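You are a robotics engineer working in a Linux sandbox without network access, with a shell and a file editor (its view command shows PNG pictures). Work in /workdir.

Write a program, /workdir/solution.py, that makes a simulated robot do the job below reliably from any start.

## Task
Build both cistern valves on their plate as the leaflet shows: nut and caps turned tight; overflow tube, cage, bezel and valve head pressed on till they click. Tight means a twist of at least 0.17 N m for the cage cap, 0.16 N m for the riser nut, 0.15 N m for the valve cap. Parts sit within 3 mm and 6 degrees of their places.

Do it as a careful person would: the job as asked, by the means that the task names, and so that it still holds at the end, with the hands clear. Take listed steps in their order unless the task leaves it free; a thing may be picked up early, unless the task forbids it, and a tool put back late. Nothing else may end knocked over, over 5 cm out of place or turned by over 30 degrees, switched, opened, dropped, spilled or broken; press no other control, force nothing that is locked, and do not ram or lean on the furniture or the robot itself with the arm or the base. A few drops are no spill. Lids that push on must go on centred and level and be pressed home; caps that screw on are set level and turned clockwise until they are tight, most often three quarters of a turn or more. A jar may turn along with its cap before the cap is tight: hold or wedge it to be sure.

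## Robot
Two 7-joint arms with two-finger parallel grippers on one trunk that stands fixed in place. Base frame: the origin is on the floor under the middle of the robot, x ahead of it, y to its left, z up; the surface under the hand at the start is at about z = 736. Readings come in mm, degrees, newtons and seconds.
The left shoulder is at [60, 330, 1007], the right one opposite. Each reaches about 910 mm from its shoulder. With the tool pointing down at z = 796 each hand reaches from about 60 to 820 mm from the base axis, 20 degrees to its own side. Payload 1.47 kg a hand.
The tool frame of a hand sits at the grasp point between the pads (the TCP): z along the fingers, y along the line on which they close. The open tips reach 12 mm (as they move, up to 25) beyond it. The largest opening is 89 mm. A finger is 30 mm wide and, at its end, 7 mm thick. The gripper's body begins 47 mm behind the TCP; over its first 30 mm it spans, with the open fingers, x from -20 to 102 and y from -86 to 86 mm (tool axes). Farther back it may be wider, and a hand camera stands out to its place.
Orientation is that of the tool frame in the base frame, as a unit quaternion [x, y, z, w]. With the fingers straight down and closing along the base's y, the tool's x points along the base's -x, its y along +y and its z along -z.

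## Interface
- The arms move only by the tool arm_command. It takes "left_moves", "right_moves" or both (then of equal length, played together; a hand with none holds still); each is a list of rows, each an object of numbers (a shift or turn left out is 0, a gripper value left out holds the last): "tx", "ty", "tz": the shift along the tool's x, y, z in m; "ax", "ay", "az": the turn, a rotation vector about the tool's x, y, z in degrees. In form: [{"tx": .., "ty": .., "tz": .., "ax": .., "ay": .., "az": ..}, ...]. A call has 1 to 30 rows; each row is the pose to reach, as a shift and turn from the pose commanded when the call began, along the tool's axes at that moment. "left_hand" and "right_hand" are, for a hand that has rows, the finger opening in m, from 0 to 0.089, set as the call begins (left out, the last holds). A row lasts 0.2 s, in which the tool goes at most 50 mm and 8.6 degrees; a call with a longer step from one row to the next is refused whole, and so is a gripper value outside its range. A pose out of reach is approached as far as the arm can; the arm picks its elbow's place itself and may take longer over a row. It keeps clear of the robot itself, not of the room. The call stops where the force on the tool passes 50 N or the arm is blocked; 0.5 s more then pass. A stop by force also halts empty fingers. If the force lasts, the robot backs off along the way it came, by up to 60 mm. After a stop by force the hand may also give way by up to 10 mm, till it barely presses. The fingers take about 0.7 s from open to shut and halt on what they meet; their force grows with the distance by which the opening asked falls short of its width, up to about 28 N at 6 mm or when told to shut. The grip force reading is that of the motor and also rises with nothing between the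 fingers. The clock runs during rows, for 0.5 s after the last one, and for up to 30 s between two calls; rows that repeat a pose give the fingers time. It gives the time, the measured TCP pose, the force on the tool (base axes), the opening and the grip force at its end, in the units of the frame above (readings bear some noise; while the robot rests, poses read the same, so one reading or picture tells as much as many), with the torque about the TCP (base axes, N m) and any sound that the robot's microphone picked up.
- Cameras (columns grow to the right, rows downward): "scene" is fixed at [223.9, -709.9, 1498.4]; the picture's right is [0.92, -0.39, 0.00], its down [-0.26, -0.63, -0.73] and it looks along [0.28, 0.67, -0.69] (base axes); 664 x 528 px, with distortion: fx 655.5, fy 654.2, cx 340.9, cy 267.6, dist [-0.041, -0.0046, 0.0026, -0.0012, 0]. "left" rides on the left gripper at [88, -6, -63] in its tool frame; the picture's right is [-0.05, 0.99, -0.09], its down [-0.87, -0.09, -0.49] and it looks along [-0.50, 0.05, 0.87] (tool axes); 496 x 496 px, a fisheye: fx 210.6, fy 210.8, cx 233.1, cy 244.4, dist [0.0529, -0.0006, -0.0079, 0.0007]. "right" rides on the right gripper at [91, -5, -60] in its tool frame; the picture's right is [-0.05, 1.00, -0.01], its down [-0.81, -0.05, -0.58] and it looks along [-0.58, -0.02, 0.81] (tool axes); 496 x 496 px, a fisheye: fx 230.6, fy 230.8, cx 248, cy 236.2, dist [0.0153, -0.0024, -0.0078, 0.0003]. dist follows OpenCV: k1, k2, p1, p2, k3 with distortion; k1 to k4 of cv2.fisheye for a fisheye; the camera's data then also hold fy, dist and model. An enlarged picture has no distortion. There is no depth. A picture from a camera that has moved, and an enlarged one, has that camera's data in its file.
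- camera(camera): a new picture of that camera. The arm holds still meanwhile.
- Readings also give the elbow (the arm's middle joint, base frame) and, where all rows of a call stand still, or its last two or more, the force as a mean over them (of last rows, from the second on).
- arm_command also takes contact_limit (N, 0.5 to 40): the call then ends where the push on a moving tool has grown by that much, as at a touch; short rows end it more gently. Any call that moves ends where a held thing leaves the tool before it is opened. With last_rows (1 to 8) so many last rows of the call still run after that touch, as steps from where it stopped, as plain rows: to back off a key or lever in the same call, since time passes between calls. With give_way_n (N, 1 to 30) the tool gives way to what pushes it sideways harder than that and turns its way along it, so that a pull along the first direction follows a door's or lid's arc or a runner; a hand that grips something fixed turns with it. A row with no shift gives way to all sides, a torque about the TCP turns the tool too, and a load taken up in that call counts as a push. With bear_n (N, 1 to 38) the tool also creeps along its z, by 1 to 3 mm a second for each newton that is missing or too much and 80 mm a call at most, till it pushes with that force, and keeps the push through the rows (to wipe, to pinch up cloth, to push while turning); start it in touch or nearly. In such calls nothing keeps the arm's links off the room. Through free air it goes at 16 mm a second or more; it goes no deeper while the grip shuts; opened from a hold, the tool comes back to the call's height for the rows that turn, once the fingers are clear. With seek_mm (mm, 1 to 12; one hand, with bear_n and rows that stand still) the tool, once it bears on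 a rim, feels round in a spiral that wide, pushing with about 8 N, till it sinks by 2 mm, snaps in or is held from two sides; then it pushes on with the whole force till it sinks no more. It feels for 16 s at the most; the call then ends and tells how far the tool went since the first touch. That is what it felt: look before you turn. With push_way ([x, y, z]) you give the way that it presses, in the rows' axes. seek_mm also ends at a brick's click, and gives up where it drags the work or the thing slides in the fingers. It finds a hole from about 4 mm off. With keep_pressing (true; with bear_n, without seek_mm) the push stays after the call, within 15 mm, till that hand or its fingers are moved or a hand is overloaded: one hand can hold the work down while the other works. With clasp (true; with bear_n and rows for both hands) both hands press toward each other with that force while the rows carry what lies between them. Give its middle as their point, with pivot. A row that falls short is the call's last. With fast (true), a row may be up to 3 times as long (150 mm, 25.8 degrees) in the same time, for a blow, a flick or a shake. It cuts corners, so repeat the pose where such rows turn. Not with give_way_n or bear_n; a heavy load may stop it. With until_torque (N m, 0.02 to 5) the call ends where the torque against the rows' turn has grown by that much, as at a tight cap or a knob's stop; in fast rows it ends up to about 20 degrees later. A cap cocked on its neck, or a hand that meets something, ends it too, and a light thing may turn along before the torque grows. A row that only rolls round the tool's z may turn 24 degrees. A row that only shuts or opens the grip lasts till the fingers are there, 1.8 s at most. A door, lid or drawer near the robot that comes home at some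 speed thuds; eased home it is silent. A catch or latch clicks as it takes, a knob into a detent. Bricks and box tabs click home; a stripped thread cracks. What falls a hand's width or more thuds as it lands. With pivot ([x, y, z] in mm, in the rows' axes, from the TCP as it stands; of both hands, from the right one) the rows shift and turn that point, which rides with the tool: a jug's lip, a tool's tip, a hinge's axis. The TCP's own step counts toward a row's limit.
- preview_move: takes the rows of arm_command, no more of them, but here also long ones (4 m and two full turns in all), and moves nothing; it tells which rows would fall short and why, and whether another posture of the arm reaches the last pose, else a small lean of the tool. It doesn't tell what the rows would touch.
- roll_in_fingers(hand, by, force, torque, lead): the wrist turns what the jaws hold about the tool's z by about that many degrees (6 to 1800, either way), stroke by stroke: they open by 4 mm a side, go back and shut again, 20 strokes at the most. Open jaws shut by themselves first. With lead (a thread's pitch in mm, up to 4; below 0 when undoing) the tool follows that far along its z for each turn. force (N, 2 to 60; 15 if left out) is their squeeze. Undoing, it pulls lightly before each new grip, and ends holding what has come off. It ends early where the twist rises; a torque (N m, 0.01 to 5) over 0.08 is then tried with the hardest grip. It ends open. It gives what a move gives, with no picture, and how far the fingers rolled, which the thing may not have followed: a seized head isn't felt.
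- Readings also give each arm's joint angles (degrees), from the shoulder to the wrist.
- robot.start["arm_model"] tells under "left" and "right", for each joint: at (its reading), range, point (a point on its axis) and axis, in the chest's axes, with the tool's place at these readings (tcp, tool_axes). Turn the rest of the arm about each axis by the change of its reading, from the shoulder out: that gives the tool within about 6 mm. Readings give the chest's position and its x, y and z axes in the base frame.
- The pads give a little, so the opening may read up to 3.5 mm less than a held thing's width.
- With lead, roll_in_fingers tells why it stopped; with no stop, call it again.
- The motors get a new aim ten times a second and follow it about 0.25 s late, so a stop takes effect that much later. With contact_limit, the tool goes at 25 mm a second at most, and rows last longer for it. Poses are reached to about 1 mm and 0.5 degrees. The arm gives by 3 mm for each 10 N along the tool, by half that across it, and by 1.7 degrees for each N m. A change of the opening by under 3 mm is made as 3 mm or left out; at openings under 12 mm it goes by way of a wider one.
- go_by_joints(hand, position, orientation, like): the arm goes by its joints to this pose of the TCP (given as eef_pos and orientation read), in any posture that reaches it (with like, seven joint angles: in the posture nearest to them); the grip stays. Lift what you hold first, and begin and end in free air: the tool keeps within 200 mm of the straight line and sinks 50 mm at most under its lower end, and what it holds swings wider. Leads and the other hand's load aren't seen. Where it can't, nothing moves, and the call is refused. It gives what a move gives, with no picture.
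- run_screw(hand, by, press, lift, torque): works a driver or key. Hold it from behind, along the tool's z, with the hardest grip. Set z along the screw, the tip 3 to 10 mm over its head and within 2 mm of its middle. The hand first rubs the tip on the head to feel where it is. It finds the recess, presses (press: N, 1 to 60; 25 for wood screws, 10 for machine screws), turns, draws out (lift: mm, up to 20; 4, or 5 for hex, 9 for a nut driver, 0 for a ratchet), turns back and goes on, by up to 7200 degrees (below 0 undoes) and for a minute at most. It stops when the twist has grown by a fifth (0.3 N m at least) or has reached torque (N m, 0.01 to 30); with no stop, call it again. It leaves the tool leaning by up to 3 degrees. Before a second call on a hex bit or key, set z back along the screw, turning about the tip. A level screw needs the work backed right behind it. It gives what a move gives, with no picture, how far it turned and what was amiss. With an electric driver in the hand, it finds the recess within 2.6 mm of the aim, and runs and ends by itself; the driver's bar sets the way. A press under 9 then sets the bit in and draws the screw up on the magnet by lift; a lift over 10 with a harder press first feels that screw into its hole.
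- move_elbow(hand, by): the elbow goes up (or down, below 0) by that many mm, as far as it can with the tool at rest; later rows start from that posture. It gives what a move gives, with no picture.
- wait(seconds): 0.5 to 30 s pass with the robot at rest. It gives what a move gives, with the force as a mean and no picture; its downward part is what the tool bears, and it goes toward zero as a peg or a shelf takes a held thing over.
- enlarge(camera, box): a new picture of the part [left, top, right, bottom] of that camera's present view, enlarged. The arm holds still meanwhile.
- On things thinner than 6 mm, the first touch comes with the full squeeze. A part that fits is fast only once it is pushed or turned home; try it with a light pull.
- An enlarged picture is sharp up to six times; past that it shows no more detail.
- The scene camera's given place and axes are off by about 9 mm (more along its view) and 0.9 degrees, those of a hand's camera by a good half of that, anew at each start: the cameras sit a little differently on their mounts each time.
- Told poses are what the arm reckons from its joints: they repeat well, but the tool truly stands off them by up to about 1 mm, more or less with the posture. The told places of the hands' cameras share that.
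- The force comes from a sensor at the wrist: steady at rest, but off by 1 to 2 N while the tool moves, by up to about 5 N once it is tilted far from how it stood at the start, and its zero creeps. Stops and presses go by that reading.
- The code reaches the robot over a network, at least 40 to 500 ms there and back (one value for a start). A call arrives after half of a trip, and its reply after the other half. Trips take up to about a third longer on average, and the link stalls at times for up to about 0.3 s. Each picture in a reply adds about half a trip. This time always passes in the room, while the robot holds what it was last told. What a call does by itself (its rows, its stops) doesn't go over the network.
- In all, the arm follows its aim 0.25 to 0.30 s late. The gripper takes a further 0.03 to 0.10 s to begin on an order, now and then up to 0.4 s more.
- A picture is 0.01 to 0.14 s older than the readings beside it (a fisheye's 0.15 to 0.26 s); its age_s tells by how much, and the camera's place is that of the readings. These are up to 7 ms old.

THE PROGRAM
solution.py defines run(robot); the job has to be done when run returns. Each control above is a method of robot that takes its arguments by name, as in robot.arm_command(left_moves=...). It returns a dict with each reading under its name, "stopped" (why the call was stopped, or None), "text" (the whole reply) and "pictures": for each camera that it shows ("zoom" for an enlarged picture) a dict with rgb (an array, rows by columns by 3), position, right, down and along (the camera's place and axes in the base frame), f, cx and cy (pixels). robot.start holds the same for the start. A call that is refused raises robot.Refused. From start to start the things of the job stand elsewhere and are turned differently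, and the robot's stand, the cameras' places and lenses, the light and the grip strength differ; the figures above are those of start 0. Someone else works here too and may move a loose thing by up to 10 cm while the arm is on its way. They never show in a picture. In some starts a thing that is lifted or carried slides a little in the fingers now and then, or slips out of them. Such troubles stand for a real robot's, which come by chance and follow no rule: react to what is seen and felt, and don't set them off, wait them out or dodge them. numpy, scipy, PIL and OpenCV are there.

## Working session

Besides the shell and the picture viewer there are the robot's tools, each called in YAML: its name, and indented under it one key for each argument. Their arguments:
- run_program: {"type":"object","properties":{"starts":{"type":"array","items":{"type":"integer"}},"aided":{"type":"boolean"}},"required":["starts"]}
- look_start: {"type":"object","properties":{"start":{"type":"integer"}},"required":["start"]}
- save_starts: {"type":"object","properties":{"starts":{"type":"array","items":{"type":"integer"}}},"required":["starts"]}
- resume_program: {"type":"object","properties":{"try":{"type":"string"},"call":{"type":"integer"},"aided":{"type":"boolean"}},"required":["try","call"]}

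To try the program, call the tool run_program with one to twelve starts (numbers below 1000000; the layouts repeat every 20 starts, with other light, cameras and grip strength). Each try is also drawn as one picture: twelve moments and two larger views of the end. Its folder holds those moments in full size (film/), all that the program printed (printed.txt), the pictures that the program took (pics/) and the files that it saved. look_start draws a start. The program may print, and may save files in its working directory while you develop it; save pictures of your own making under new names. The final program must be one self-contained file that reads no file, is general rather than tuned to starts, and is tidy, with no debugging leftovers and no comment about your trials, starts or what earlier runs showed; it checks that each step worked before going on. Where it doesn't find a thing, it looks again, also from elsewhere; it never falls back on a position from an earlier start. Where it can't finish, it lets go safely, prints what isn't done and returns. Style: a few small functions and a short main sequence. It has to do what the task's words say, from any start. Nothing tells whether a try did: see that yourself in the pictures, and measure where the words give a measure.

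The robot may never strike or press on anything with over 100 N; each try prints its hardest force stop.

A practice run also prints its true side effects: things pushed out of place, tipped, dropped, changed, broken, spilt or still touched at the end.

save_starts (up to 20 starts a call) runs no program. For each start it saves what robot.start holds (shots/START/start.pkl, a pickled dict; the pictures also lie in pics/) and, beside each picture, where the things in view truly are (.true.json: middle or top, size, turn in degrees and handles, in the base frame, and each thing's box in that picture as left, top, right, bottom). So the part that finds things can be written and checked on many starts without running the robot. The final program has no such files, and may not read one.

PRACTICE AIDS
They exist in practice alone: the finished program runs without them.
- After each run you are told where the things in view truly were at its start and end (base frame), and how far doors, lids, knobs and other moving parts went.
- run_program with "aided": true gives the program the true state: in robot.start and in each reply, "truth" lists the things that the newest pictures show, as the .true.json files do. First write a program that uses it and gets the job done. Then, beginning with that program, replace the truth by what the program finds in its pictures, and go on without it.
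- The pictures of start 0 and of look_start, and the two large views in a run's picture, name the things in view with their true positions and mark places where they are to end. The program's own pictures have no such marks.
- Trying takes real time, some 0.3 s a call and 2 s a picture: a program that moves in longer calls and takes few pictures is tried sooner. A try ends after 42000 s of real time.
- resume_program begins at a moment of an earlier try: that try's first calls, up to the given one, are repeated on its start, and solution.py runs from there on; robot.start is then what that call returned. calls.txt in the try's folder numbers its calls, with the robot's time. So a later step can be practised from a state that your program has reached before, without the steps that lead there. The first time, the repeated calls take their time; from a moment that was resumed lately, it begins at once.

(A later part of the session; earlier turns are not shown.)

```bash
cd /workdir; cat src/3_arm.py src/4_survey.py
```

```text
# ---------------------------------------------------------------- the arms

OPEN = 88.0
PALM = -46.0  # along the tool, from the TCP


def fingertip(width):
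    """How far the tips reach beyond the TCP at this opening."""
    return np.sqrt(55 ** 2 - (width / 2 - 9) ** 2) - 30


@dataclass(frozen=True)
class Hand:
    """The gripper at a pose and an opening, as a set of boxes."""
    at: np.ndarray
    axes: np.ndarray
    width: float

    @property
    def boxes(self):
        half, tip = self.width / 2, fingertip(self.width)
        finger = np.array([[(-15, half, tip - 8), (15, half + 7, tip)],
                           [(-16, half, tip - 42), (16, half + 13, tip - 8)],
                           [(-18, half, -80), (18, 53 + 0.76 * half, tip - 42)]])
        rest = [[(-20, -50, -80), (29, 50, PALM)], [(-55, -45, -135), (75, 45, -80)],
                [(70, -32, -105), (116, 24, -56)], [(-55, -55, -300), (55, 55, -135)]]
        return np.vstack([finger, np.sort(finger * [1, -1, 1], 1), rest])

    @property
    def lowest(self):
        return self.at[2] + (self.boxes * self.axes[2]).min(1).sum(1).min()

    @property
    def skin(self):
        points = [grid(*np.linspace(low, high, 8).T) for low, high in self.boxes]
        return self.at + np.vstack(points) @ self.axes.T

    def moved(self, shift, rotation=np.eye(3)):
        return Hand(rotation @ self.at + shift, rotation @ self.axes, self.width)

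    def back(self, way):
        return self.moved(-way * self.axes[:, 2])

    def opened(self, by):
        return replace(self, width=min(OPEN, self.width + by))

    def gap(self, points, limit=40):
        """The least distance to the points; below zero if one is inside."""
        local = (points - self.at) @ self.axes
        local = local[(abs(local - [30, 0, -137]) < np.array([86, 87, 163]) + limit).all(1), None]
        low, high = self.boxes.transpose(1, 0, 2)
        out = np.maximum(low - local, local - high)
        return (norm(np.maximum(out, 0)) + np.minimum(out.max(2), 0)).min(initial=limit)

    def hides(self, points, eye):
        start, way = (eye - self.at) @ self.axes, (points - eye) @ self.axes + 1e-9
        cuts = (self.boxes[:6] + [[-1], [1]] - start) / way[:, None, None]
        return (np.maximum(cuts.min(2).max(2), 0) < np.minimum(cuts.max(2).min(2), 1)).any(1)


def pointing_down(angle, lean=0):
    """Tool axes with the camera toward the angle and the fingers leaning toward the camera's side."""
    return frame(-UP, heading(angle)) @ turn([0, lean, 0])


class Arm:
    """One arm with its camera, and what it holds."""

    def __init__(self, robot, name):
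        self.robot, self.name, self.side = robot, name, 1 if name == "left" else -1
        self.shoulder = np.array([60, 330 * self.side, robot.start["chest position"][2]])
        self.held = None  # a Body, in the tool's frame
        self.clicks = 0  # how many it has heard, less the pops of parts that came loose
        self.read(robot.start)
        self.aim = self.hand  # the commanded pose, which the measured one wavers around
        self.lens = robot.start["pictures"][name]
        self.eye = (self.lens["position"] - self.hand.at) @ self.hand.axes
        self.sight = self.hand.axes.T @ camera_axes(self.lens)
        self.mount = np.zeros(6)  # how the camera truly sits: shift and turn in its own axes
        self.white = np.zeros(2)  # the tint that it gives the plate

    def read(self, reply):
        self.reply = reply
        self.hand = Hand(np.array(reply[self.name + "_eef_pos"]),
                         Rotation.from_quat(reply[self.name + "_orientation"]).as_matrix(),
                         reply[self.name + "_grip_width"])
        self.force, self.moment = np.array(reply[self.name + "_force"]), np.array(reply[self.name + "_moment"])
        heard = str(reply.get("heard"))
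        self.clicks += ("snap" in heard or "click" in heard) - ("pop" in heard)
        return reply

    def holds(self, body):
        self.held = body.moved(-self.hand.at @ self.hand.axes, self.hand.axes.T)

    @property
    def load(self):
        return self.held and self.held.moved(self.hand.at, self.hand.axes)

    @property
    def gripping(self):
        return self.hand.width > 5 and self.reply[self.name + "_grip_force"] > 3

    def slack(self, hand):
        """How much farther the wrist could be from the shoulder."""
        wrist = (hand.back(247).at - self.shoulder) @ hand.axes
        return 645 - np.hypot(wrist[2], norm(wrist[:2]) - 76)

    def leeway(self, hand):
        """How much nearer the wrist could come to the trunk or to the other arm's shoulder."""
        wrist = hand.back(247).at[:2]
        return min(norm(wrist) - 240, norm(wrist - self.shoulder[:2] * [1, -1]) - 360, norm(wrist - self.shoulder[:2]) - 170)

    def within_reach(self, hand):
        for _ in range(4):
            hand = hand.moved(unit((hand.at - self.shoulder) * FLAT) * min(0, self.slack(hand)))
        return hand

    def bend(self, hand):
        """The angle between the forearm and the tool, with the elbow up."""
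        wrist = hand.back(247).at - self.shoulder
        wrist -= 76 * frame(hand.axes[:, 2], wrist)[:, 0]
        drop = np.degrees(np.arccos(min(1, (norm(wrist) ** 2 + 351 ** 2 - 298 ** 2) / (702 * norm(wrist))))) + 13
        return norm(swing(turn(drop * unit(np.cross(UP, wrist))) @ unit(wrist), hand.axes[:, 2]))

    def attitude(self, hand):
        """The tool's lean from straight down (x, y) and its roll against the way from the shoulder."""
        lean = swing(-UP, hand.axes[:, 2])
        roll = bearing(turn(-lean) @ hand.axes[:, 0]) - bearing(hand.at - self.shoulder)
        middle = 25 * self.side * np.sign(self.reply[self.name + "_joint angles"][6])
        return lean + UP * (middle + wrap(roll - middle))

    def between(self, start, end, shares):
        """Poses on the straight way between two, rolling the way that the wrist can."""
        a, b = [self.attitude(hand) + UP * bearing(hand.at - self.shoulder) for hand in (start, end)]
        return [Hand(start.at + s * (end.at - start.at), turn((a + s * (b - a)) * FLAT)
                     @ pointing_down(a[2] + s * (b[2] - a[2])), end.width) for s in shares]

    def path(self, *hands):
        """The rows' poses from here through the given ones."""
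        poses = []
        for start, end in zip((self.aim, *hands), hands):
            tenth = self.between(start, end, [0.1])[0]
            count = int(max(norm(end.at - start.at) / 45, 10 * norm(turn_vector(start.axes.T @ tenth.axes)) / 7.5)) + 1
            poses += self.between(start, end, np.arange(1, count + 1) / count)
        return [self.within_reach(pose) for pose in poses]

    def rows(self, poses):
        at, axes = self.aim.at, self.aim.axes
        steps = [np.r_[(pose.at - at) @ axes / 1000, turn_vector(axes.T @ pose.axes)].tolist() for pose in poses]
        return {self.name + "_moves": [dict(zip(("tx", "ty", "tz", "ax", "ay", "az"), step)) for step in steps]}

    def follow(self, poses, width=None, **options):
        """Runs through the poses; tells whether something stopped the arm."""
        if width is not None:
            options[self.name + "_hand"] = float(np.clip(width, 0, OPEN)) / 1000
        for i in range(0, len(poses), 22):
            stopped = self.read(self.robot.arm_command(**self.rows(poses[i:i + 22]), **options))["stopped"]
            self.aim = self.hand if stopped or "bear_n" in options else poses[i:i + 22][-1]
            if stopped:
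                return True
        return False

    def go(self, *hands, width=None):
        poses = self.path(*hands)
        stopped = self.follow(poses + 2 * poses[-1:], width)
        miss = norm(self.hand.at - poses[-1].at)
        self.aim = self.between(self.aim, self.hand, [0.3 if miss < 2 else 1])[0]
        if stopped or miss > 8:
            raise Trouble(f"the {self.name} arm did not get where it should")

    def untwist(self, height):
        """If the joints have wound up toward their ends, unwinds them at that height, near the shoulder."""
        joints = np.array(self.reply[self.name + "_joint angles"])
        if (abs(joints[[0, 2, 4]]) > (155 if self.held else [115, 115, 140])).any() or joints[5] < 0:
            way, back = bearing(self.hand.at - self.shoulder), self.aim
            hand = Hand((self.shoulder + 450 * heading(way)) * FLAT + height * UP, pointing_down(way), back.width)
            self.aim = self.hand
            self.follow(self.path(hand))
            with suppress(self.robot.Refused):
                self.read(self.robot.go_by_joints(hand=self.name, position=hand.at.tolist(),
                                                  orientation=Rotation.from_matrix(hand.axes).as_quat().tolist(),
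                                                  like=[-self.side * way, 10, 0, 100, 0, 70, 0]))
            self.aim = self.hand
            self.go(back.moved((height - back.at[2]) / 2 * UP), back)

    def line(self, goal, step):
        """Poses on the straight way to the goal, so many mm apart."""
        count = int(norm(goal.at - self.aim.at) / step) + 1
        return self.between(self.aim, goal, np.arange(1, count + 1) / count)

    def feel(self, goal, force, step):
        """Goes slowly to the goal; tells whether it touched something on the way."""
        return self.follow(self.line(goal, step), contact_limit=force)

    def touch(self, hand, reach):
        """Feels down for a surface at about the hand's pose; gives how much higher it is."""
        self.go(hand.moved((reach + 3) * UP))
        if not self.feel(hand.moved(-reach * UP), 3, 1.5):
            raise Trouble(f"the {self.name} hand felt no surface")
        self.press(2, hand.at[2] - reach)
        return self.hand.at[2] - hand.at[2]

    def grip(self, width):
        self.follow([self.aim], width)

    def centre_on(self, point):
        """Gets the point midway between the open fingers."""
        for _ in range(5):
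            across = self.hand.axes[:, 1]
            off = (point - self.hand.at) @ across
            if abs(off) > 0.35:
                self.follow([self.aim.moved(off * across)])

    def twist(self, centre):
        """The torque on the hand about the vertical through the centre."""
        return (self.moment + np.cross(self.hand.at - centre, self.force) / 1000)[2]

    @property
    def strain(self):
        """The force on the hand, with its tipping torque counted as a side force on top of a valve."""
        return self.force + np.cross(self.moment, UP) / 0.15

    def press(self, force, floor=0):
        """Pushes straight down until it takes that force, clicks or the TCP is at the floor; then eases off.

        The arm bends outward under the push, which each step makes up for.
        """
        start, rest, clicks = self.aim, self.strain, self.clicks
        outward = unit((start.at - self.shoulder) * FLAT)
        for _ in range(40):
            push = self.strain - rest
            if self.clicks != clicks or push[2] > force or self.hand.at[2] < floor + 0.5:
                break
            sideways = (0.15 * push + 0.012 * push[2] * (start.at - self.hand.at)) * FLAT - 0.25 * outward * (push[2] > 2)
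            self.follow([self.aim.moved(sideways - min(2, self.hand.at[2] - floor) * UP)])
        self.follow(self.line(replace(start, at=self.hand.at), 3))

    def seek(self):
        """Taps round the spot where the load has caught, until it sinks."""
        start = self.aim
        ways = [heading(bearing(start.axes[:, 0]) + angle) for angle in (0, 180, 60, 240, 120, 300)]
        for shift in [np.zeros(3)] + [reach * way for reach in (1.5, 3) for way in ways]:
            if shift.any():
                self.follow([self.aim.moved(2.5 * UP), start.moved(shift + 2.5 * UP)])
                self.feel(start.moved(shift - 3 * UP), 2, 1)
            self.press(6, start.at[2] - 3)
            if self.hand.at[2] < start.at[2] - 2:
                return True
        self.follow([self.aim.moved(2.5 * UP), start.moved(2.5 * UP), start])
        return False

    def enlarge(self, way, spread):
        """A picture in that direction from the camera, reaching so many degrees to each side."""
        way, lens = way @ self.hand.axes @ self.sight, self.lens
        angle = np.arctan2(norm(way[:2]), way[2])
        pixel = unit(way[:2]) * lens["f"] * angle * (1 + lens["dist"][0] * angle ** 2) + [lens["cx"], lens["cy"]]
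        half = lens["f"] * np.radians(spread)
        box = np.clip(np.r_[pixel - half, pixel + half], [0, 0, 20, 20], [476, 476, 496, 496])
        picture = self.robot.enlarge(camera=self.name, box=box.astype(int).tolist())["pictures"]["zoom"]
        axes = camera_axes(picture)
        return View(cv2.GaussianBlur(picture["rgb"].astype("f"), (0, 0), 0.8),
                    picture["position"] + axes @ self.mount[:3], axes @ turn(self.mount[3:]), picture["f"],
                    np.array([picture["cx"], picture["cy"]]) - 0.5,
                    [self.hand, self.load] if self.held else [self.hand], self.white)

    def look(self, body, margin=10):
        """An enlarged picture of the place where the body should be."""
        camera = self.hand.at + self.hand.axes @ self.eye
        rays = unit(body.skin - camera)
        way = unit(rays.min(0) + rays.max(0))
        return self.enlarge(way, np.degrees(np.arccos((rays @ way).min()) + margin / norm(body.middle - camera)))

    def overview(self, level):
        """A wide picture of the table under the camera."""
        ways = [turn([side, 0, 0]) @ turn([0, -ahead, 0]) @ -UP for side in (-29, 0, 29) for ahead in (-6, 25)]
        return mosaic([self.enlarge(way, 17.5) for way in ways], level)


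def camera_axes(picture):
    return np.array([picture["right"], picture["down"], picture["along"]]).T


# ---------------------------------------------------------------- what lies where

CELL = 1.5
PLATE = grid(np.linspace(-117.3, 126.7, 50), np.linspace(-57.2, 57.2, 24), [0])  # from between its two posts
PLATE_HEIGHT = 10


def bare_table(views, ground):
    """Which of the ground points show as smooth table in some view."""
    bare = np.zeros(ground.shape[:2], bool)
    for view in views:
        edges = norm(view.sample(view.edge_map(ground[0, 0]), ground)) + 0 * view.sample(view.image, ground)[..., 0]
        labels = ndimage.label(ndimage.binary_erosion(edges < 0.15 + 3 * np.nanmedian(edges)))[0]
        bare |= ndimage.binary_dilation(labels == np.bincount(labels.ravel())[1:].argmax() + 1, iterations=2)
    return bare


def grown(mask, by):
    if by < 0:
        return ~grown(~mask, -by)
    return ndimage.distance_transform_edt(~mask) * CELL <= by


def rests(name, scale, fallen):
    """The ways in which a part can rest on the origin."""
    upright = Body(name, np.zeros(3), UP, scale)
    return [upright] + [lying(name, scale, angle) for angle in range(0, 360 * fallen, 4 if upright.height > 60 else 8)]


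def sightings(poses, views, cells, covered):
    """The likeliest places of a part among the cells: [(match, body, the view that shows it best)]."""
    found = []
    for pose in poses:
        places = cells
        for end in () if pose.upright else (pose.foot, pose.top):
            places = places[covered(places + 0.8 * end)]
        patches = (places[:, :2] // 70) @ [100, 1]
        for patch in np.unique(patches):
            shifts = places[patches == patch]
            body = pose.moved(shifts.mean(0))
            near = sorted(views, key=lambda view: norm(view.eye - body.foot))[:4]
            near = [view for view in near if view.shows(body.middle[None])[0]]
            found += [(*search(body, near[:2], shifts - shifts.mean(0)), near)] if near else []
    return [(*fit(body, near[:3], *leeway(body)), near[0]) for _, body, near in sorted(found, key=first)[-10:]]


def leeway(body):
    """How far the place and the tilt of a part on the table may be off its first guess."""
    return ((3, 3, 0.7), 0) if body.upright else ((3, 3, 3), 5)


class Bench:
    """What is known of the table and of the things on it."""

    def __init__(self):
        self.level, self.scale = 740.0, 1.0
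        self.fitted, self.loose = {}, {}
        self.clicks = 0  # how many the fitted parts have given
        self.hands = []  # that hold a valve meanwhile
        self.clutter = self.spots = np.zeros((0, 3))

    @property
    def plate(self):
        seat, inlet = self.fitted["seat"].foot, self.fitted["inlet"].foot
        return (seat + inlet) / 2 + self.scale * PLATE @ frame(UP, seat - inlet).T

    def obstacles(self, *but):
        bodies = [body for name, body in {**self.fitted, **self.loose}.items() if name not in but]
        return np.vstack([self.clutter] + [thing.skin for thing in bodies + self.hands])

    def beside(self, body):
        """The obstacles other than the body and the valve that it is on."""
        return self.obstacles(body.name, *[other.name for other in self.stack(body)])

    def home(self, step):
        """The part of this step where it belongs."""
        post = self.fitted[step.post]
        level = min(body.foot[2] for body in (post, *self.stack(post))) + step.level * self.scale
        return Body(step.name, post.top * FLAT + level * UP, UP, self.scale)

    def stack(self, body):
        """The other fitted things on the same axis."""
        return [other for other in self.fitted.values()
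                if other.name != body.name and norm((other.foot - body.foot) * FLAT) < 30]

    def recentre(self, post):
        """Notes where a fitted thing was just seen, and the rest of its valve with it."""
        level = self.fitted[post.name].foot[2]
        for body in self.stack(post):
            self.fitted[body.name] = replace(body, foot=post.foot + (body.foot[2] - level) * UP, axis=UP)
        self.fitted[post.name] = post

    def take_stock(self, views, names, fallen=False):
        """Finds the named parts in the overviews, and at first what else there is to keep clear of."""
        xs, ys = np.arange(190, 1040, CELL), np.arange(-750, 750, CELL)
        ground = grid(xs, ys, [self.level]).reshape(len(xs), len(ys), 3)
        bare = ~grown(grown(~bare_table(views, ground), -2), 2)
        plate = cKDTree(self.plate[:, :2]).query(ground[..., :2], distance_upper_bound=4)[0] < 4
        large = grown(grown(~bare & ~plate, -60), 64)
        covered = grown(grown(~bare & ~plate & ~large, 18), -16)
        cells, wide = ground[grown(covered, -4)], grown(covered, 3)

        def is_covered(points):
            return wide[tuple(np.clip(((points - ground[0, 0])[:, :2] / CELL).astype(int), 0, [len(xs) - 1, len(ys) - 1]).T)]

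        guesses = []
        for name in names:
            poses = rests(name, self.scale, fallen or SHAPES[name].height > 95)
            for match, body, view in sightings(poses, views, cells, is_covered):
                guesses.append((match - 0.03 * view.off_colour(body) ** 2, body))
        for score, body in sorted(guesses, key=first, reverse=True):
            if score > 0.15 and body.name not in self.loose and not any(overlap(body, b) for b in self.loose.values()):
                self.loose[body.name] = body
        if len(self.spots):
            return
        known = cKDTree(np.vstack([self.plate] + [body.skin for body in self.loose.values()])[:, :2])
        odd = ground[::3, ::3][(~bare & ~large)[::3, ::3]]
        odd = odd[known.query(odd[:, :2])[0] > 14] + 13 * UP
        depth = np.cumsum(ndimage.maximum_filter1d(large, 30, 1) & (xs[:, None] > self.plate[:, 0].max()), 0) * CELL
        leaflet = (ground + 2.4 * depth[..., None] * UP)[::3, ::8][((depth > 0) & (depth < 120))[::3, ::8]]
        self.clutter = np.vstack([self.plate, odd, leaflet[abs(leaflet[:, 1] - self.plate[:, 1].mean()) < 450]])
        self.spots = ground[::16, ::16][grown(~large & ~plate, -45)[::16, ::16]]


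def overlap(a, b):
    """Whether two parts would have to be in each other."""
    cores = [np.linspace(body.foot, body.top, 9)[2:-2] * FLAT for body in (a, b)]
    return norm(cores[0][:, None] - cores[1]).min() < 0.6 * (a.radius + b.radius)
```

```bash
cd /workdir; cat src/5_work.py src/6_hands.py
```

```text
# ---------------------------------------------------------------- getting about

LOOKOUTS = [(420, 140), (680, 140), (680, 440), (400, 440)]


def travel(arm, bench, goal, stay_high=False):
    """Goes up, across above everything on the table, and down to the goal."""
    points = bench.obstacles()
    tallest = max([body.skin[:, 2].max() for body in bench.loose.values()], default=bench.level)
    tree = cKDTree(points)

    def is_free(hand):
        load = arm.held.moved(hand.at, hand.axes).skin if arm.held else hand.at[None]
        return min(hand.lowest - tallest, load[:, 2].min() - tallest, hand.gap(points), tree.query(load)[0].min()) > 14

    for height in max(arm.hand.at[2], goal.at[2]) + np.arange(0, 300, 12):
        corners = [hand.moved((height - hand.at[2]) * UP) for hand in (arm.hand, goal)]
        if all(is_free(hand) for hand in arm.between(*corners, np.linspace(0, 1, 25))):
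            if arm.follow(arm.path(*corners), None if arm.held else goal.width):
                raise Trouble(f"the {arm.name} arm was stopped on its way")
            arm.untwist(bench.level + 380)
            return arm.go(corners[1] if stay_high else goal)
    raise Trouble(f"no free way for the {arm.name} arm")


def make_way(arms, worker, bench):
    """Takes every arm but the working one out to its side."""
    for arm in arms:
        rest = Hand(np.array([420, 550 * arm.side, bench.level + 260]), pointing_down(30 * arm.side), OPEN)
        if arm is not worker and norm(arm.hand.at - rest.at) > 20:
            travel(arm, bench, rest)


def overview(arm, bench, x, y):
    axes = pointing_down(0, 22)
    travel(arm, bench, Hand(np.array([x, y, bench.level + 430]) - axes @ arm.eye, axes, OPEN))
    return arm.overview(bench.level)


# ---------------------------------------------------------------- getting ready

def find_seat(arm, bench):
    """The flush valve's seat, roughly."""
    for x, y in LOOKOUTS:
        view = overview(arm, bench, x, y * arm.side)
        places = grid(np.arange(-100, 301, 100) + x, np.arange(-250, 251, 100) + y * arm.side, [bench.level + PLATE_HEIGHT])
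        score, seat = max((search(Body("seat", place, UP, scale), [view], around(50, 0, 2))
                           for place in places for scale in (0.96, 1.02, 1.08)), key=first)
        if score > 0.52:
            return seat
    raise Trouble("the plate was not found")


def calibrate(arm, bench, outlet):
    """Views the seat's dark outlet from several poses, to learn how the camera sits and the kit's size."""
    arm.mount[:] = 0
    rows, sides = [], []
    roll = -1 if arm.attitude(arm.hand)[2] < 0 else 1
    for angle, *offset in ((80, 0, 0, 380), (80, 90, 60, 230), (80, -20, -70, 230), (0, 40, 0, 230),
                           (-80, -20, 70, 230), (-80, 90, -60, 230), (-80, 120, 0, 380)):
        axes = pointing_down(bearing(outlet.foot - arm.shoulder) + roll * angle)
        arm.go(Hand(outlet.foot + axes @ (np.array(offset) * [1, 1, -1] - arm.eye), axes, OPEN))
        view = arm.look(outlet, 25)
        ray = frame(outlet.foot - view.eye, view.axes[:, 0])
        seen = search(outlet, [view], around(20, 0, 1.5))[1]
        match, seen = fit(search(seen, [view], around(3, 5) * [1, 1, 5] @ ray.T)[1], [view], (20, 20, 20))
        if match > 0.5:
            way, weigh = seen.foot - view.eye, (ray * [1, 1, 0.3]).T
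            rows.append(weigh @ np.c_[view.axes, np.radians(np.cross(view.axes.T, way)).T, way, -np.eye(3, 2)])
            sides.append(weigh @ (outlet.foot - seen.foot))
    if len(rows) < 5:
        raise Trouble(f"the {arm.name} camera does not show the seat clearly")
    found = np.linalg.lstsq(np.vstack(rows), np.concatenate(sides), rcond=None)[0]
    print('  resid',abs(np.vstack(rows)@found-np.concatenate(sides)).max())
    arm.mount[:] = found[:6]
    return replace(outlet, foot=outlet.foot + np.r_[found[7:], 0], scale=outlet.scale * (1 + found[6]))


def find_inlet(arm, outlet):
    guess = Body("inlet", outlet.foot + 126 * outlet.scale * heading(-90), UP, outlet.scale)
    view = arm.look(guess, 70)
    match, inlet = fit(search(guess, [view], around(70, 0, 2))[1], [view], (3, 3, 0))
    if match < 0.3:
        raise Trouble("the inlet was not found")
    arm.white = view.tint(np.linspace(inlet.foot, outlet.foot, 30)[10:16])
    return inlet


def feel_plate(arm, seat, inlet):
    """Touches the plate between the two valves; gives how much higher it is than it looked."""
    place = 0.55 * inlet.foot + 0.45 * seat.foot + fingertip(0) * UP
    hand = Hand(place, pointing_down(bearing(seat.foot - inlet.foot)), 0)
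    arm.go(hand.back(170), width=0)
    rise = arm.touch(hand, 26)
    arm.go(hand.back(170))
    return rise


def get_ready(arms, bench):
    """Finds the plate, calibrates both cameras on it and looks the whole table over."""
    make_way(arms, arms[0], bench)
    outlet = replace(find_seat(arms[0], bench), name="outlet")
    views = []
    for arm in sorted(arms, key=lambda arm: norm(arm.shoulder - outlet.foot)):
        make_way(arms, arm, bench)
        outlet = calibrate(arm, bench, outlet)
        inlet = find_inlet(arm, outlet)
        if not views:
            rise = feel_plate(arm, outlet, inlet)
            arm.mount[:3] -= rise * arm.sight[2]
            outlet, inlet = outlet.moved(rise * UP), inlet.moved(rise * UP)
        bench.fitted = {"outlet": outlet, "seat": replace(outlet, name="seat"), "inlet": inlet}
        bench.level, bench.scale = outlet.foot[2] - PLATE_HEIGHT * outlet.scale, outlet.scale
        views += [overview(arm, bench, x, y * arm.side) for x, y in LOOKOUTS]
    bench.take_stock(views, [step.name for step in LEAFLET])


def look_for(arms, bench, name, near):
    """Looks the table over for a part that isn't where it was, beginning near its last place."""
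    fallen = bench.loose.pop(name, None) is None
    places = [(arm, x, y * arm.side) for arm in arms for x, y in LOOKOUTS]
    views = []
    for arm, x, y in sorted(places, key=lambda place: norm(near[:2] - place[1:] - [60, 0])):
        make_way(arms, arm, bench)
        views.append(overview(arm, bench, x, y))
        if len(views) % 2 == 0:
            bench.take_stock(views, [name], fallen)
        if name in bench.loose:
            return
    raise Trouble(f"the {name} is nowhere to be seen")


# ---------------------------------------------------------------- choosing poses

def effort(arm, hand, points):
    """How awkward a pose is, for the arm's limits and for nearby things; infinite if it won't do."""
    slack, roll = min(arm.slack(hand), arm.slack(hand.moved(40 * UP)), arm.leeway(hand)), arm.attitude(hand)[2]
    if slack < 2 or abs(roll) > 145 or arm.bend(hand) < 20:
        return np.inf
    gap = min(hand.gap(points), hand.back(25).gap(points))
    return 120 / gap + 40 / slack + (roll / 90) ** 2 if gap > 0.5 else np.inf


def nearest(arms, body):
    return min(arms, key=lambda arm: norm(arm.shoulder - body.foot))


def easiest(arm, hands, points):
    cost, hand = min(((effort(arm, hand, points), hand) for hand in hands), key=first)
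    if cost == np.inf:
        raise Trouble(f"no room for the {arm.name} hand")
    return hand


def carried(hand, body, goal, angle=0):
    """Where the hand is once the body in it is at the goal, turned by the angle about the vertical."""
    rotation = turn(angle * UP) @ turn(swing(body.axis, goal.axis))
    return hand.moved(goal.middle - rotation @ body.middle, rotation)


def best_carry(arm, hand, body, goal, points):
    """The least awkward way to have the body at the goal: (effort, hand)."""
    hands = [carried(hand, body, goal, angle) for angle in range(0, 360, 15)]
    return min(((effort(arm, hand.opened(10), points), hand) for hand in hands), key=first)


def grip_on(body, depth, angle, lean=0):
    """The hand with its fingers on the body and their tips that far below its top."""
    axes = frame(body.axis, UP + [0.01, 0, 0]) @ pointing_down(angle, lean)
    width = 2 * body.scale * body.shape.radius_between((body.height - depth) / body.scale, np.inf)
    return Hand(body.top - depth * body.axis, axes, width).back(fingertip(width))


def grips(body, hold, floor):
    """Ways to take a part: (cost, the fingers' lean against its axis, the hand with its fingers on it)."""
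    if body.upright:
        depth, bite, leans, sides = hold * body.scale, 0, (0, 10, 20, 30, 38, -15, -25), (0, -7, 7)
    else:
        depth, bite, leans, sides = 0.31 * body.height, 10, (-45, -37, -55, -75, -90, -105, -120, 75, 90, 105, 120, 135), (0,)
    for angle, lean, side in itertools.product(range(0, 360, 10), leans, sides):
        hand = grip_on(body, depth, angle, lean)
        hand = hand.moved(hand.axes @ [-side, 0, bite])
        if hand.axes[2, 2] < -0.5:
            short = max(0, floor - hand.lowest) / -hand.axes[2, 2]
            if short < (depth - 3 if body.upright else bite):
                yield short + 2 * abs(side), lean, hand.back(short)


def choose_grip(arms, bench, step):
    """The arm and the open hand's pose that get the part to its place with the fewest changes of grip."""
    body, home = bench.loose[step.name], bench.home(step)
    points = bench.obstacles(step.name)
    points = points[norm(points - body.middle) < 350]
    options = []
    for arm in arms:
        reaches = arm.slack(Hand(home.foot + (entry(bench, home) + body.height) * UP, pointing_down(0), 0)) > 12
        for cost, lean, hand in grips(body, step.hold, bench.level + 2):
            if body.upright:
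                cost += 0 if reaches and lean == 0 else 80 + abs(lean)
            else:
                cost += 10 * hand.axes[2, 2] + 30 * abs(hand.axes[2, 1]) + (80 if abs(lean) > 55 else 0)
            options += [(cost + extra + effort(arm, hand.opened(room), points), arm, hand, room)
                        for room, extra in ((14, 0), (7, 10))]
    cost, *choice = min(options, key=first)
    if cost == np.inf:
        raise Trouble(f"no way to take the {step.name}")
    return choice


def entry(bench, home):
    """How far above its home a part is clear of everything on its valve."""
    return max(other.top[2] for other in bench.stack(home)) - home.foot[2]


# ---------------------------------------------------------------- handling

def measure(arm, bench, body, hover, reach, tilt, others=()):
    """Finds a body from the hover pose, where the arm then is."""
    if others or not body.upright:
        travel(arm, bench, hover.moved((body.middle - hover.at - hover.axes @ arm.eye) * FLAT), stay_high=True)
        above = arm.look(body)
    travel(arm, bench, hover)
    near = arm.look(body)
    match, seen = locate(body, [near], around(reach), (2, 2, 2), tilt, others)
    print('  measure',body.name,arm.name,'%.2f col %.1f'%(match,near.off_colour(seen, others)),(seen.foot-body.foot)@frame(UP,near.axes[:,0]),
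          (seen.foot-locate(seen,[above],around(3),(2,2,0),tilt,others)[1].foot)@frame(UP,near.axes[:,0]) if others or not body.upright else '')
    if match < 0.35 or body.name in bench.loose and near.off_colour(seen) > 5:
        raise Trouble(f"the {body.name} is not where it was")
    return seen


def pick(arm, bench, body, hand, room):
    hover = hand.opened(room).back(25 + (body.top[2] - hand.lowest if body.upright else 35))
    seen = measure(arm, bench, body, hover, 9, leeway(body)[1])
    low = carried(hand, body, seen).opened(room)
    low = low.moved((seen.foot[2] - low.lowest) * UP)
    if body.upright and body.top[2] < bench.level + 50 and low.gap(bench.obstacles(body.name)) > 3:
        rise = arm.touch(low, 6)  # the table tells how high the camera truly sits over the fingertips
        print('  TOUCH',body.name,arm.name,'%.2f'%rise,'table %.2f'%(seen.foot[2]+rise-bench.level),'mount %.2f'%(arm.mount[:3]@arm.sight[2]-rise),'lean %.0f'%norm(arm.attitude(low)[:2]))
        arm.mount[:3] -= 0.6 * rise * arm.sight[2]
        seen = seen.moved(rise * UP)
        hand = carried(hand, body, seen)
        arm.go(hand)
    else:
        hand = carried(hand, body, seen)
        arm.go(hand.back(12))
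        arm.feel(hand, 4, 3)
    arm.grip(hand.width - RUBBER.get(body.name, hand.width))
    if abs(arm.hand.width - hand.width + 0.8 * RUBBER.get(body.name, 1)) > 3.3:
        raise Trouble(f"the fingers missed the {body.name}")
    arm.holds(seen)
    flat = max(0, 1 - (arm.hand.width + 0.7) / hand.width) * (body.name in RUBBER)
    arm.held = replace(arm.held, foot=arm.held.foot * [1, 0, 1], axis=unit(arm.held.axis * [1, 0, 1]), squash=(0, flat, 0))
    del bench.loose[body.name]
    arm.go(arm.aim.moved(30 * UP))
    check_load(arm)


def sees_load(arm):
    """Measures how the part sits in the fingers; tells whether it is there."""
    view = arm.look(arm.load)
    view.riders = [arm.hand]
    match, seen = locate(arm.load, [view], around(0, 10, 0.5), (1, 0.7, 0.7), 1)
    print('  LOAD',seen.name,arm.name,'%.2f'%match,(seen.foot-arm.load.foot)@frame(UP,view.axes[:,0]))
    if match > 0.35:
        arm.holds(seen)
    return match > 0.35


def check_load(arm):
    if not sees_load(arm):
        raise Trouble(f"the {arm.held.name} has slipped")


def release(arm, rise):
    body, arm.held = replace(arm.load, squash=(0, 0, 0)), None
    arm.grip(arm.hand.width + 9 + RUBBER.get(body.name, 0))
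    arm.go(arm.aim.back(rise))
    return body


def choose_spot(arm, bench, helper):
    """The hand's pose that leaves its part on the table where the helper can take it, upright if the grip allows."""
    body, points = arm.load, bench.obstacles()
    tree = cKDTree(points[:, :2])
    far = sum(np.maximum(0, abs(norm((bench.spots - a.shoulder) * FLAT) - 520) - 90) for a in (arm, helper))
    spots = bench.spots[np.argsort(far - np.minimum(tree.query(bench.spots[:, :2])[0], 110) + 0.05 * norm(bench.spots - body.middle))]
    best = np.inf, None
    for count, spot in enumerate(spots[:400]):
        if arm.held.axis[2] < -0.5:
            goal = replace(body, foot=spot, axis=UP)
            cost, hand = best_carry(arm, arm.hand, body, goal, points)
            ways = [(cost, hand, goal, [grip_on(goal, 10, angle) for angle in range(0, 360, 60)])]
        else:
            goals = [lying(body.name, body.scale, angle).moved(spot) for angle in range(0, 360, 30)]
            hands = [arm.hand.moved(-body.middle).moved(goal.middle, turn((bearing(goal.axis) - bearing(body.axis)) * UP)) for goal in goals]
            ways = [(effort(arm, hand.opened(10), points), hand, goal, [grip_on(goal, 0.31 * goal.height, 0, -45)])
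                    for goal, hand in zip(goals, hands)]
        for cost, hand, goal, next_grips in ways:
            room = tree.query(goal.skin[:, :2])[0].min()
            if cost < np.inf and room > 8:
                cost += 200 / room + min(effort(helper, grip.opened(14), points) for grip in next_grips)
                best = min(best, (cost, hand), key=first)
        if best[0] < 8 + count / 2:
            return best[1]
    raise Trouble(f"no room to set the {body.name} down")


def set_down(arm, bench, helper):
    hand = choose_spot(arm, bench, helper)
    travel(arm, bench, hand.moved(8 * UP))
    if not arm.feel(hand.moved(-8 * UP), 3, 1):
        raise Trouble(f"the {arm.held.name} did not meet the table")
    body = release(arm, 75)
    bench.loose[body.name] = replace(body, foot=body.foot * FLAT + bench.level * UP, axis=UP) if body.upright else body


def fetch(arms, bench, step):
    """Gets the part into the fingers of an arm that can fit it, upright and taken from above."""
    for _ in range(4):
        arm, hand, room = choose_grip(arms, bench, step)
        make_way(arms, arm, bench)
        pick(arm, bench, bench.loose[step.name], hand, room)
        home = bench.home(step)
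        if arm.held.axis[2] < -0.99 and approach(arm, bench, home)[0] < np.inf:
            return arm
        set_down(arm, bench, nearest(arms, home))
    raise Trouble(f"the {step.name} could not be brought to its valve")


def approach(arm, bench, home):
    """The hand's pose with the part at home, by a way that the arm can go: (effort, hand)."""
    cost, hand = best_carry(arm, arm.hand, arm.load, home, bench.beside(home))
    return cost if arm.slack(hand.moved((entry(bench, home) + 20) * UP)) > 0 else np.inf, hand
```

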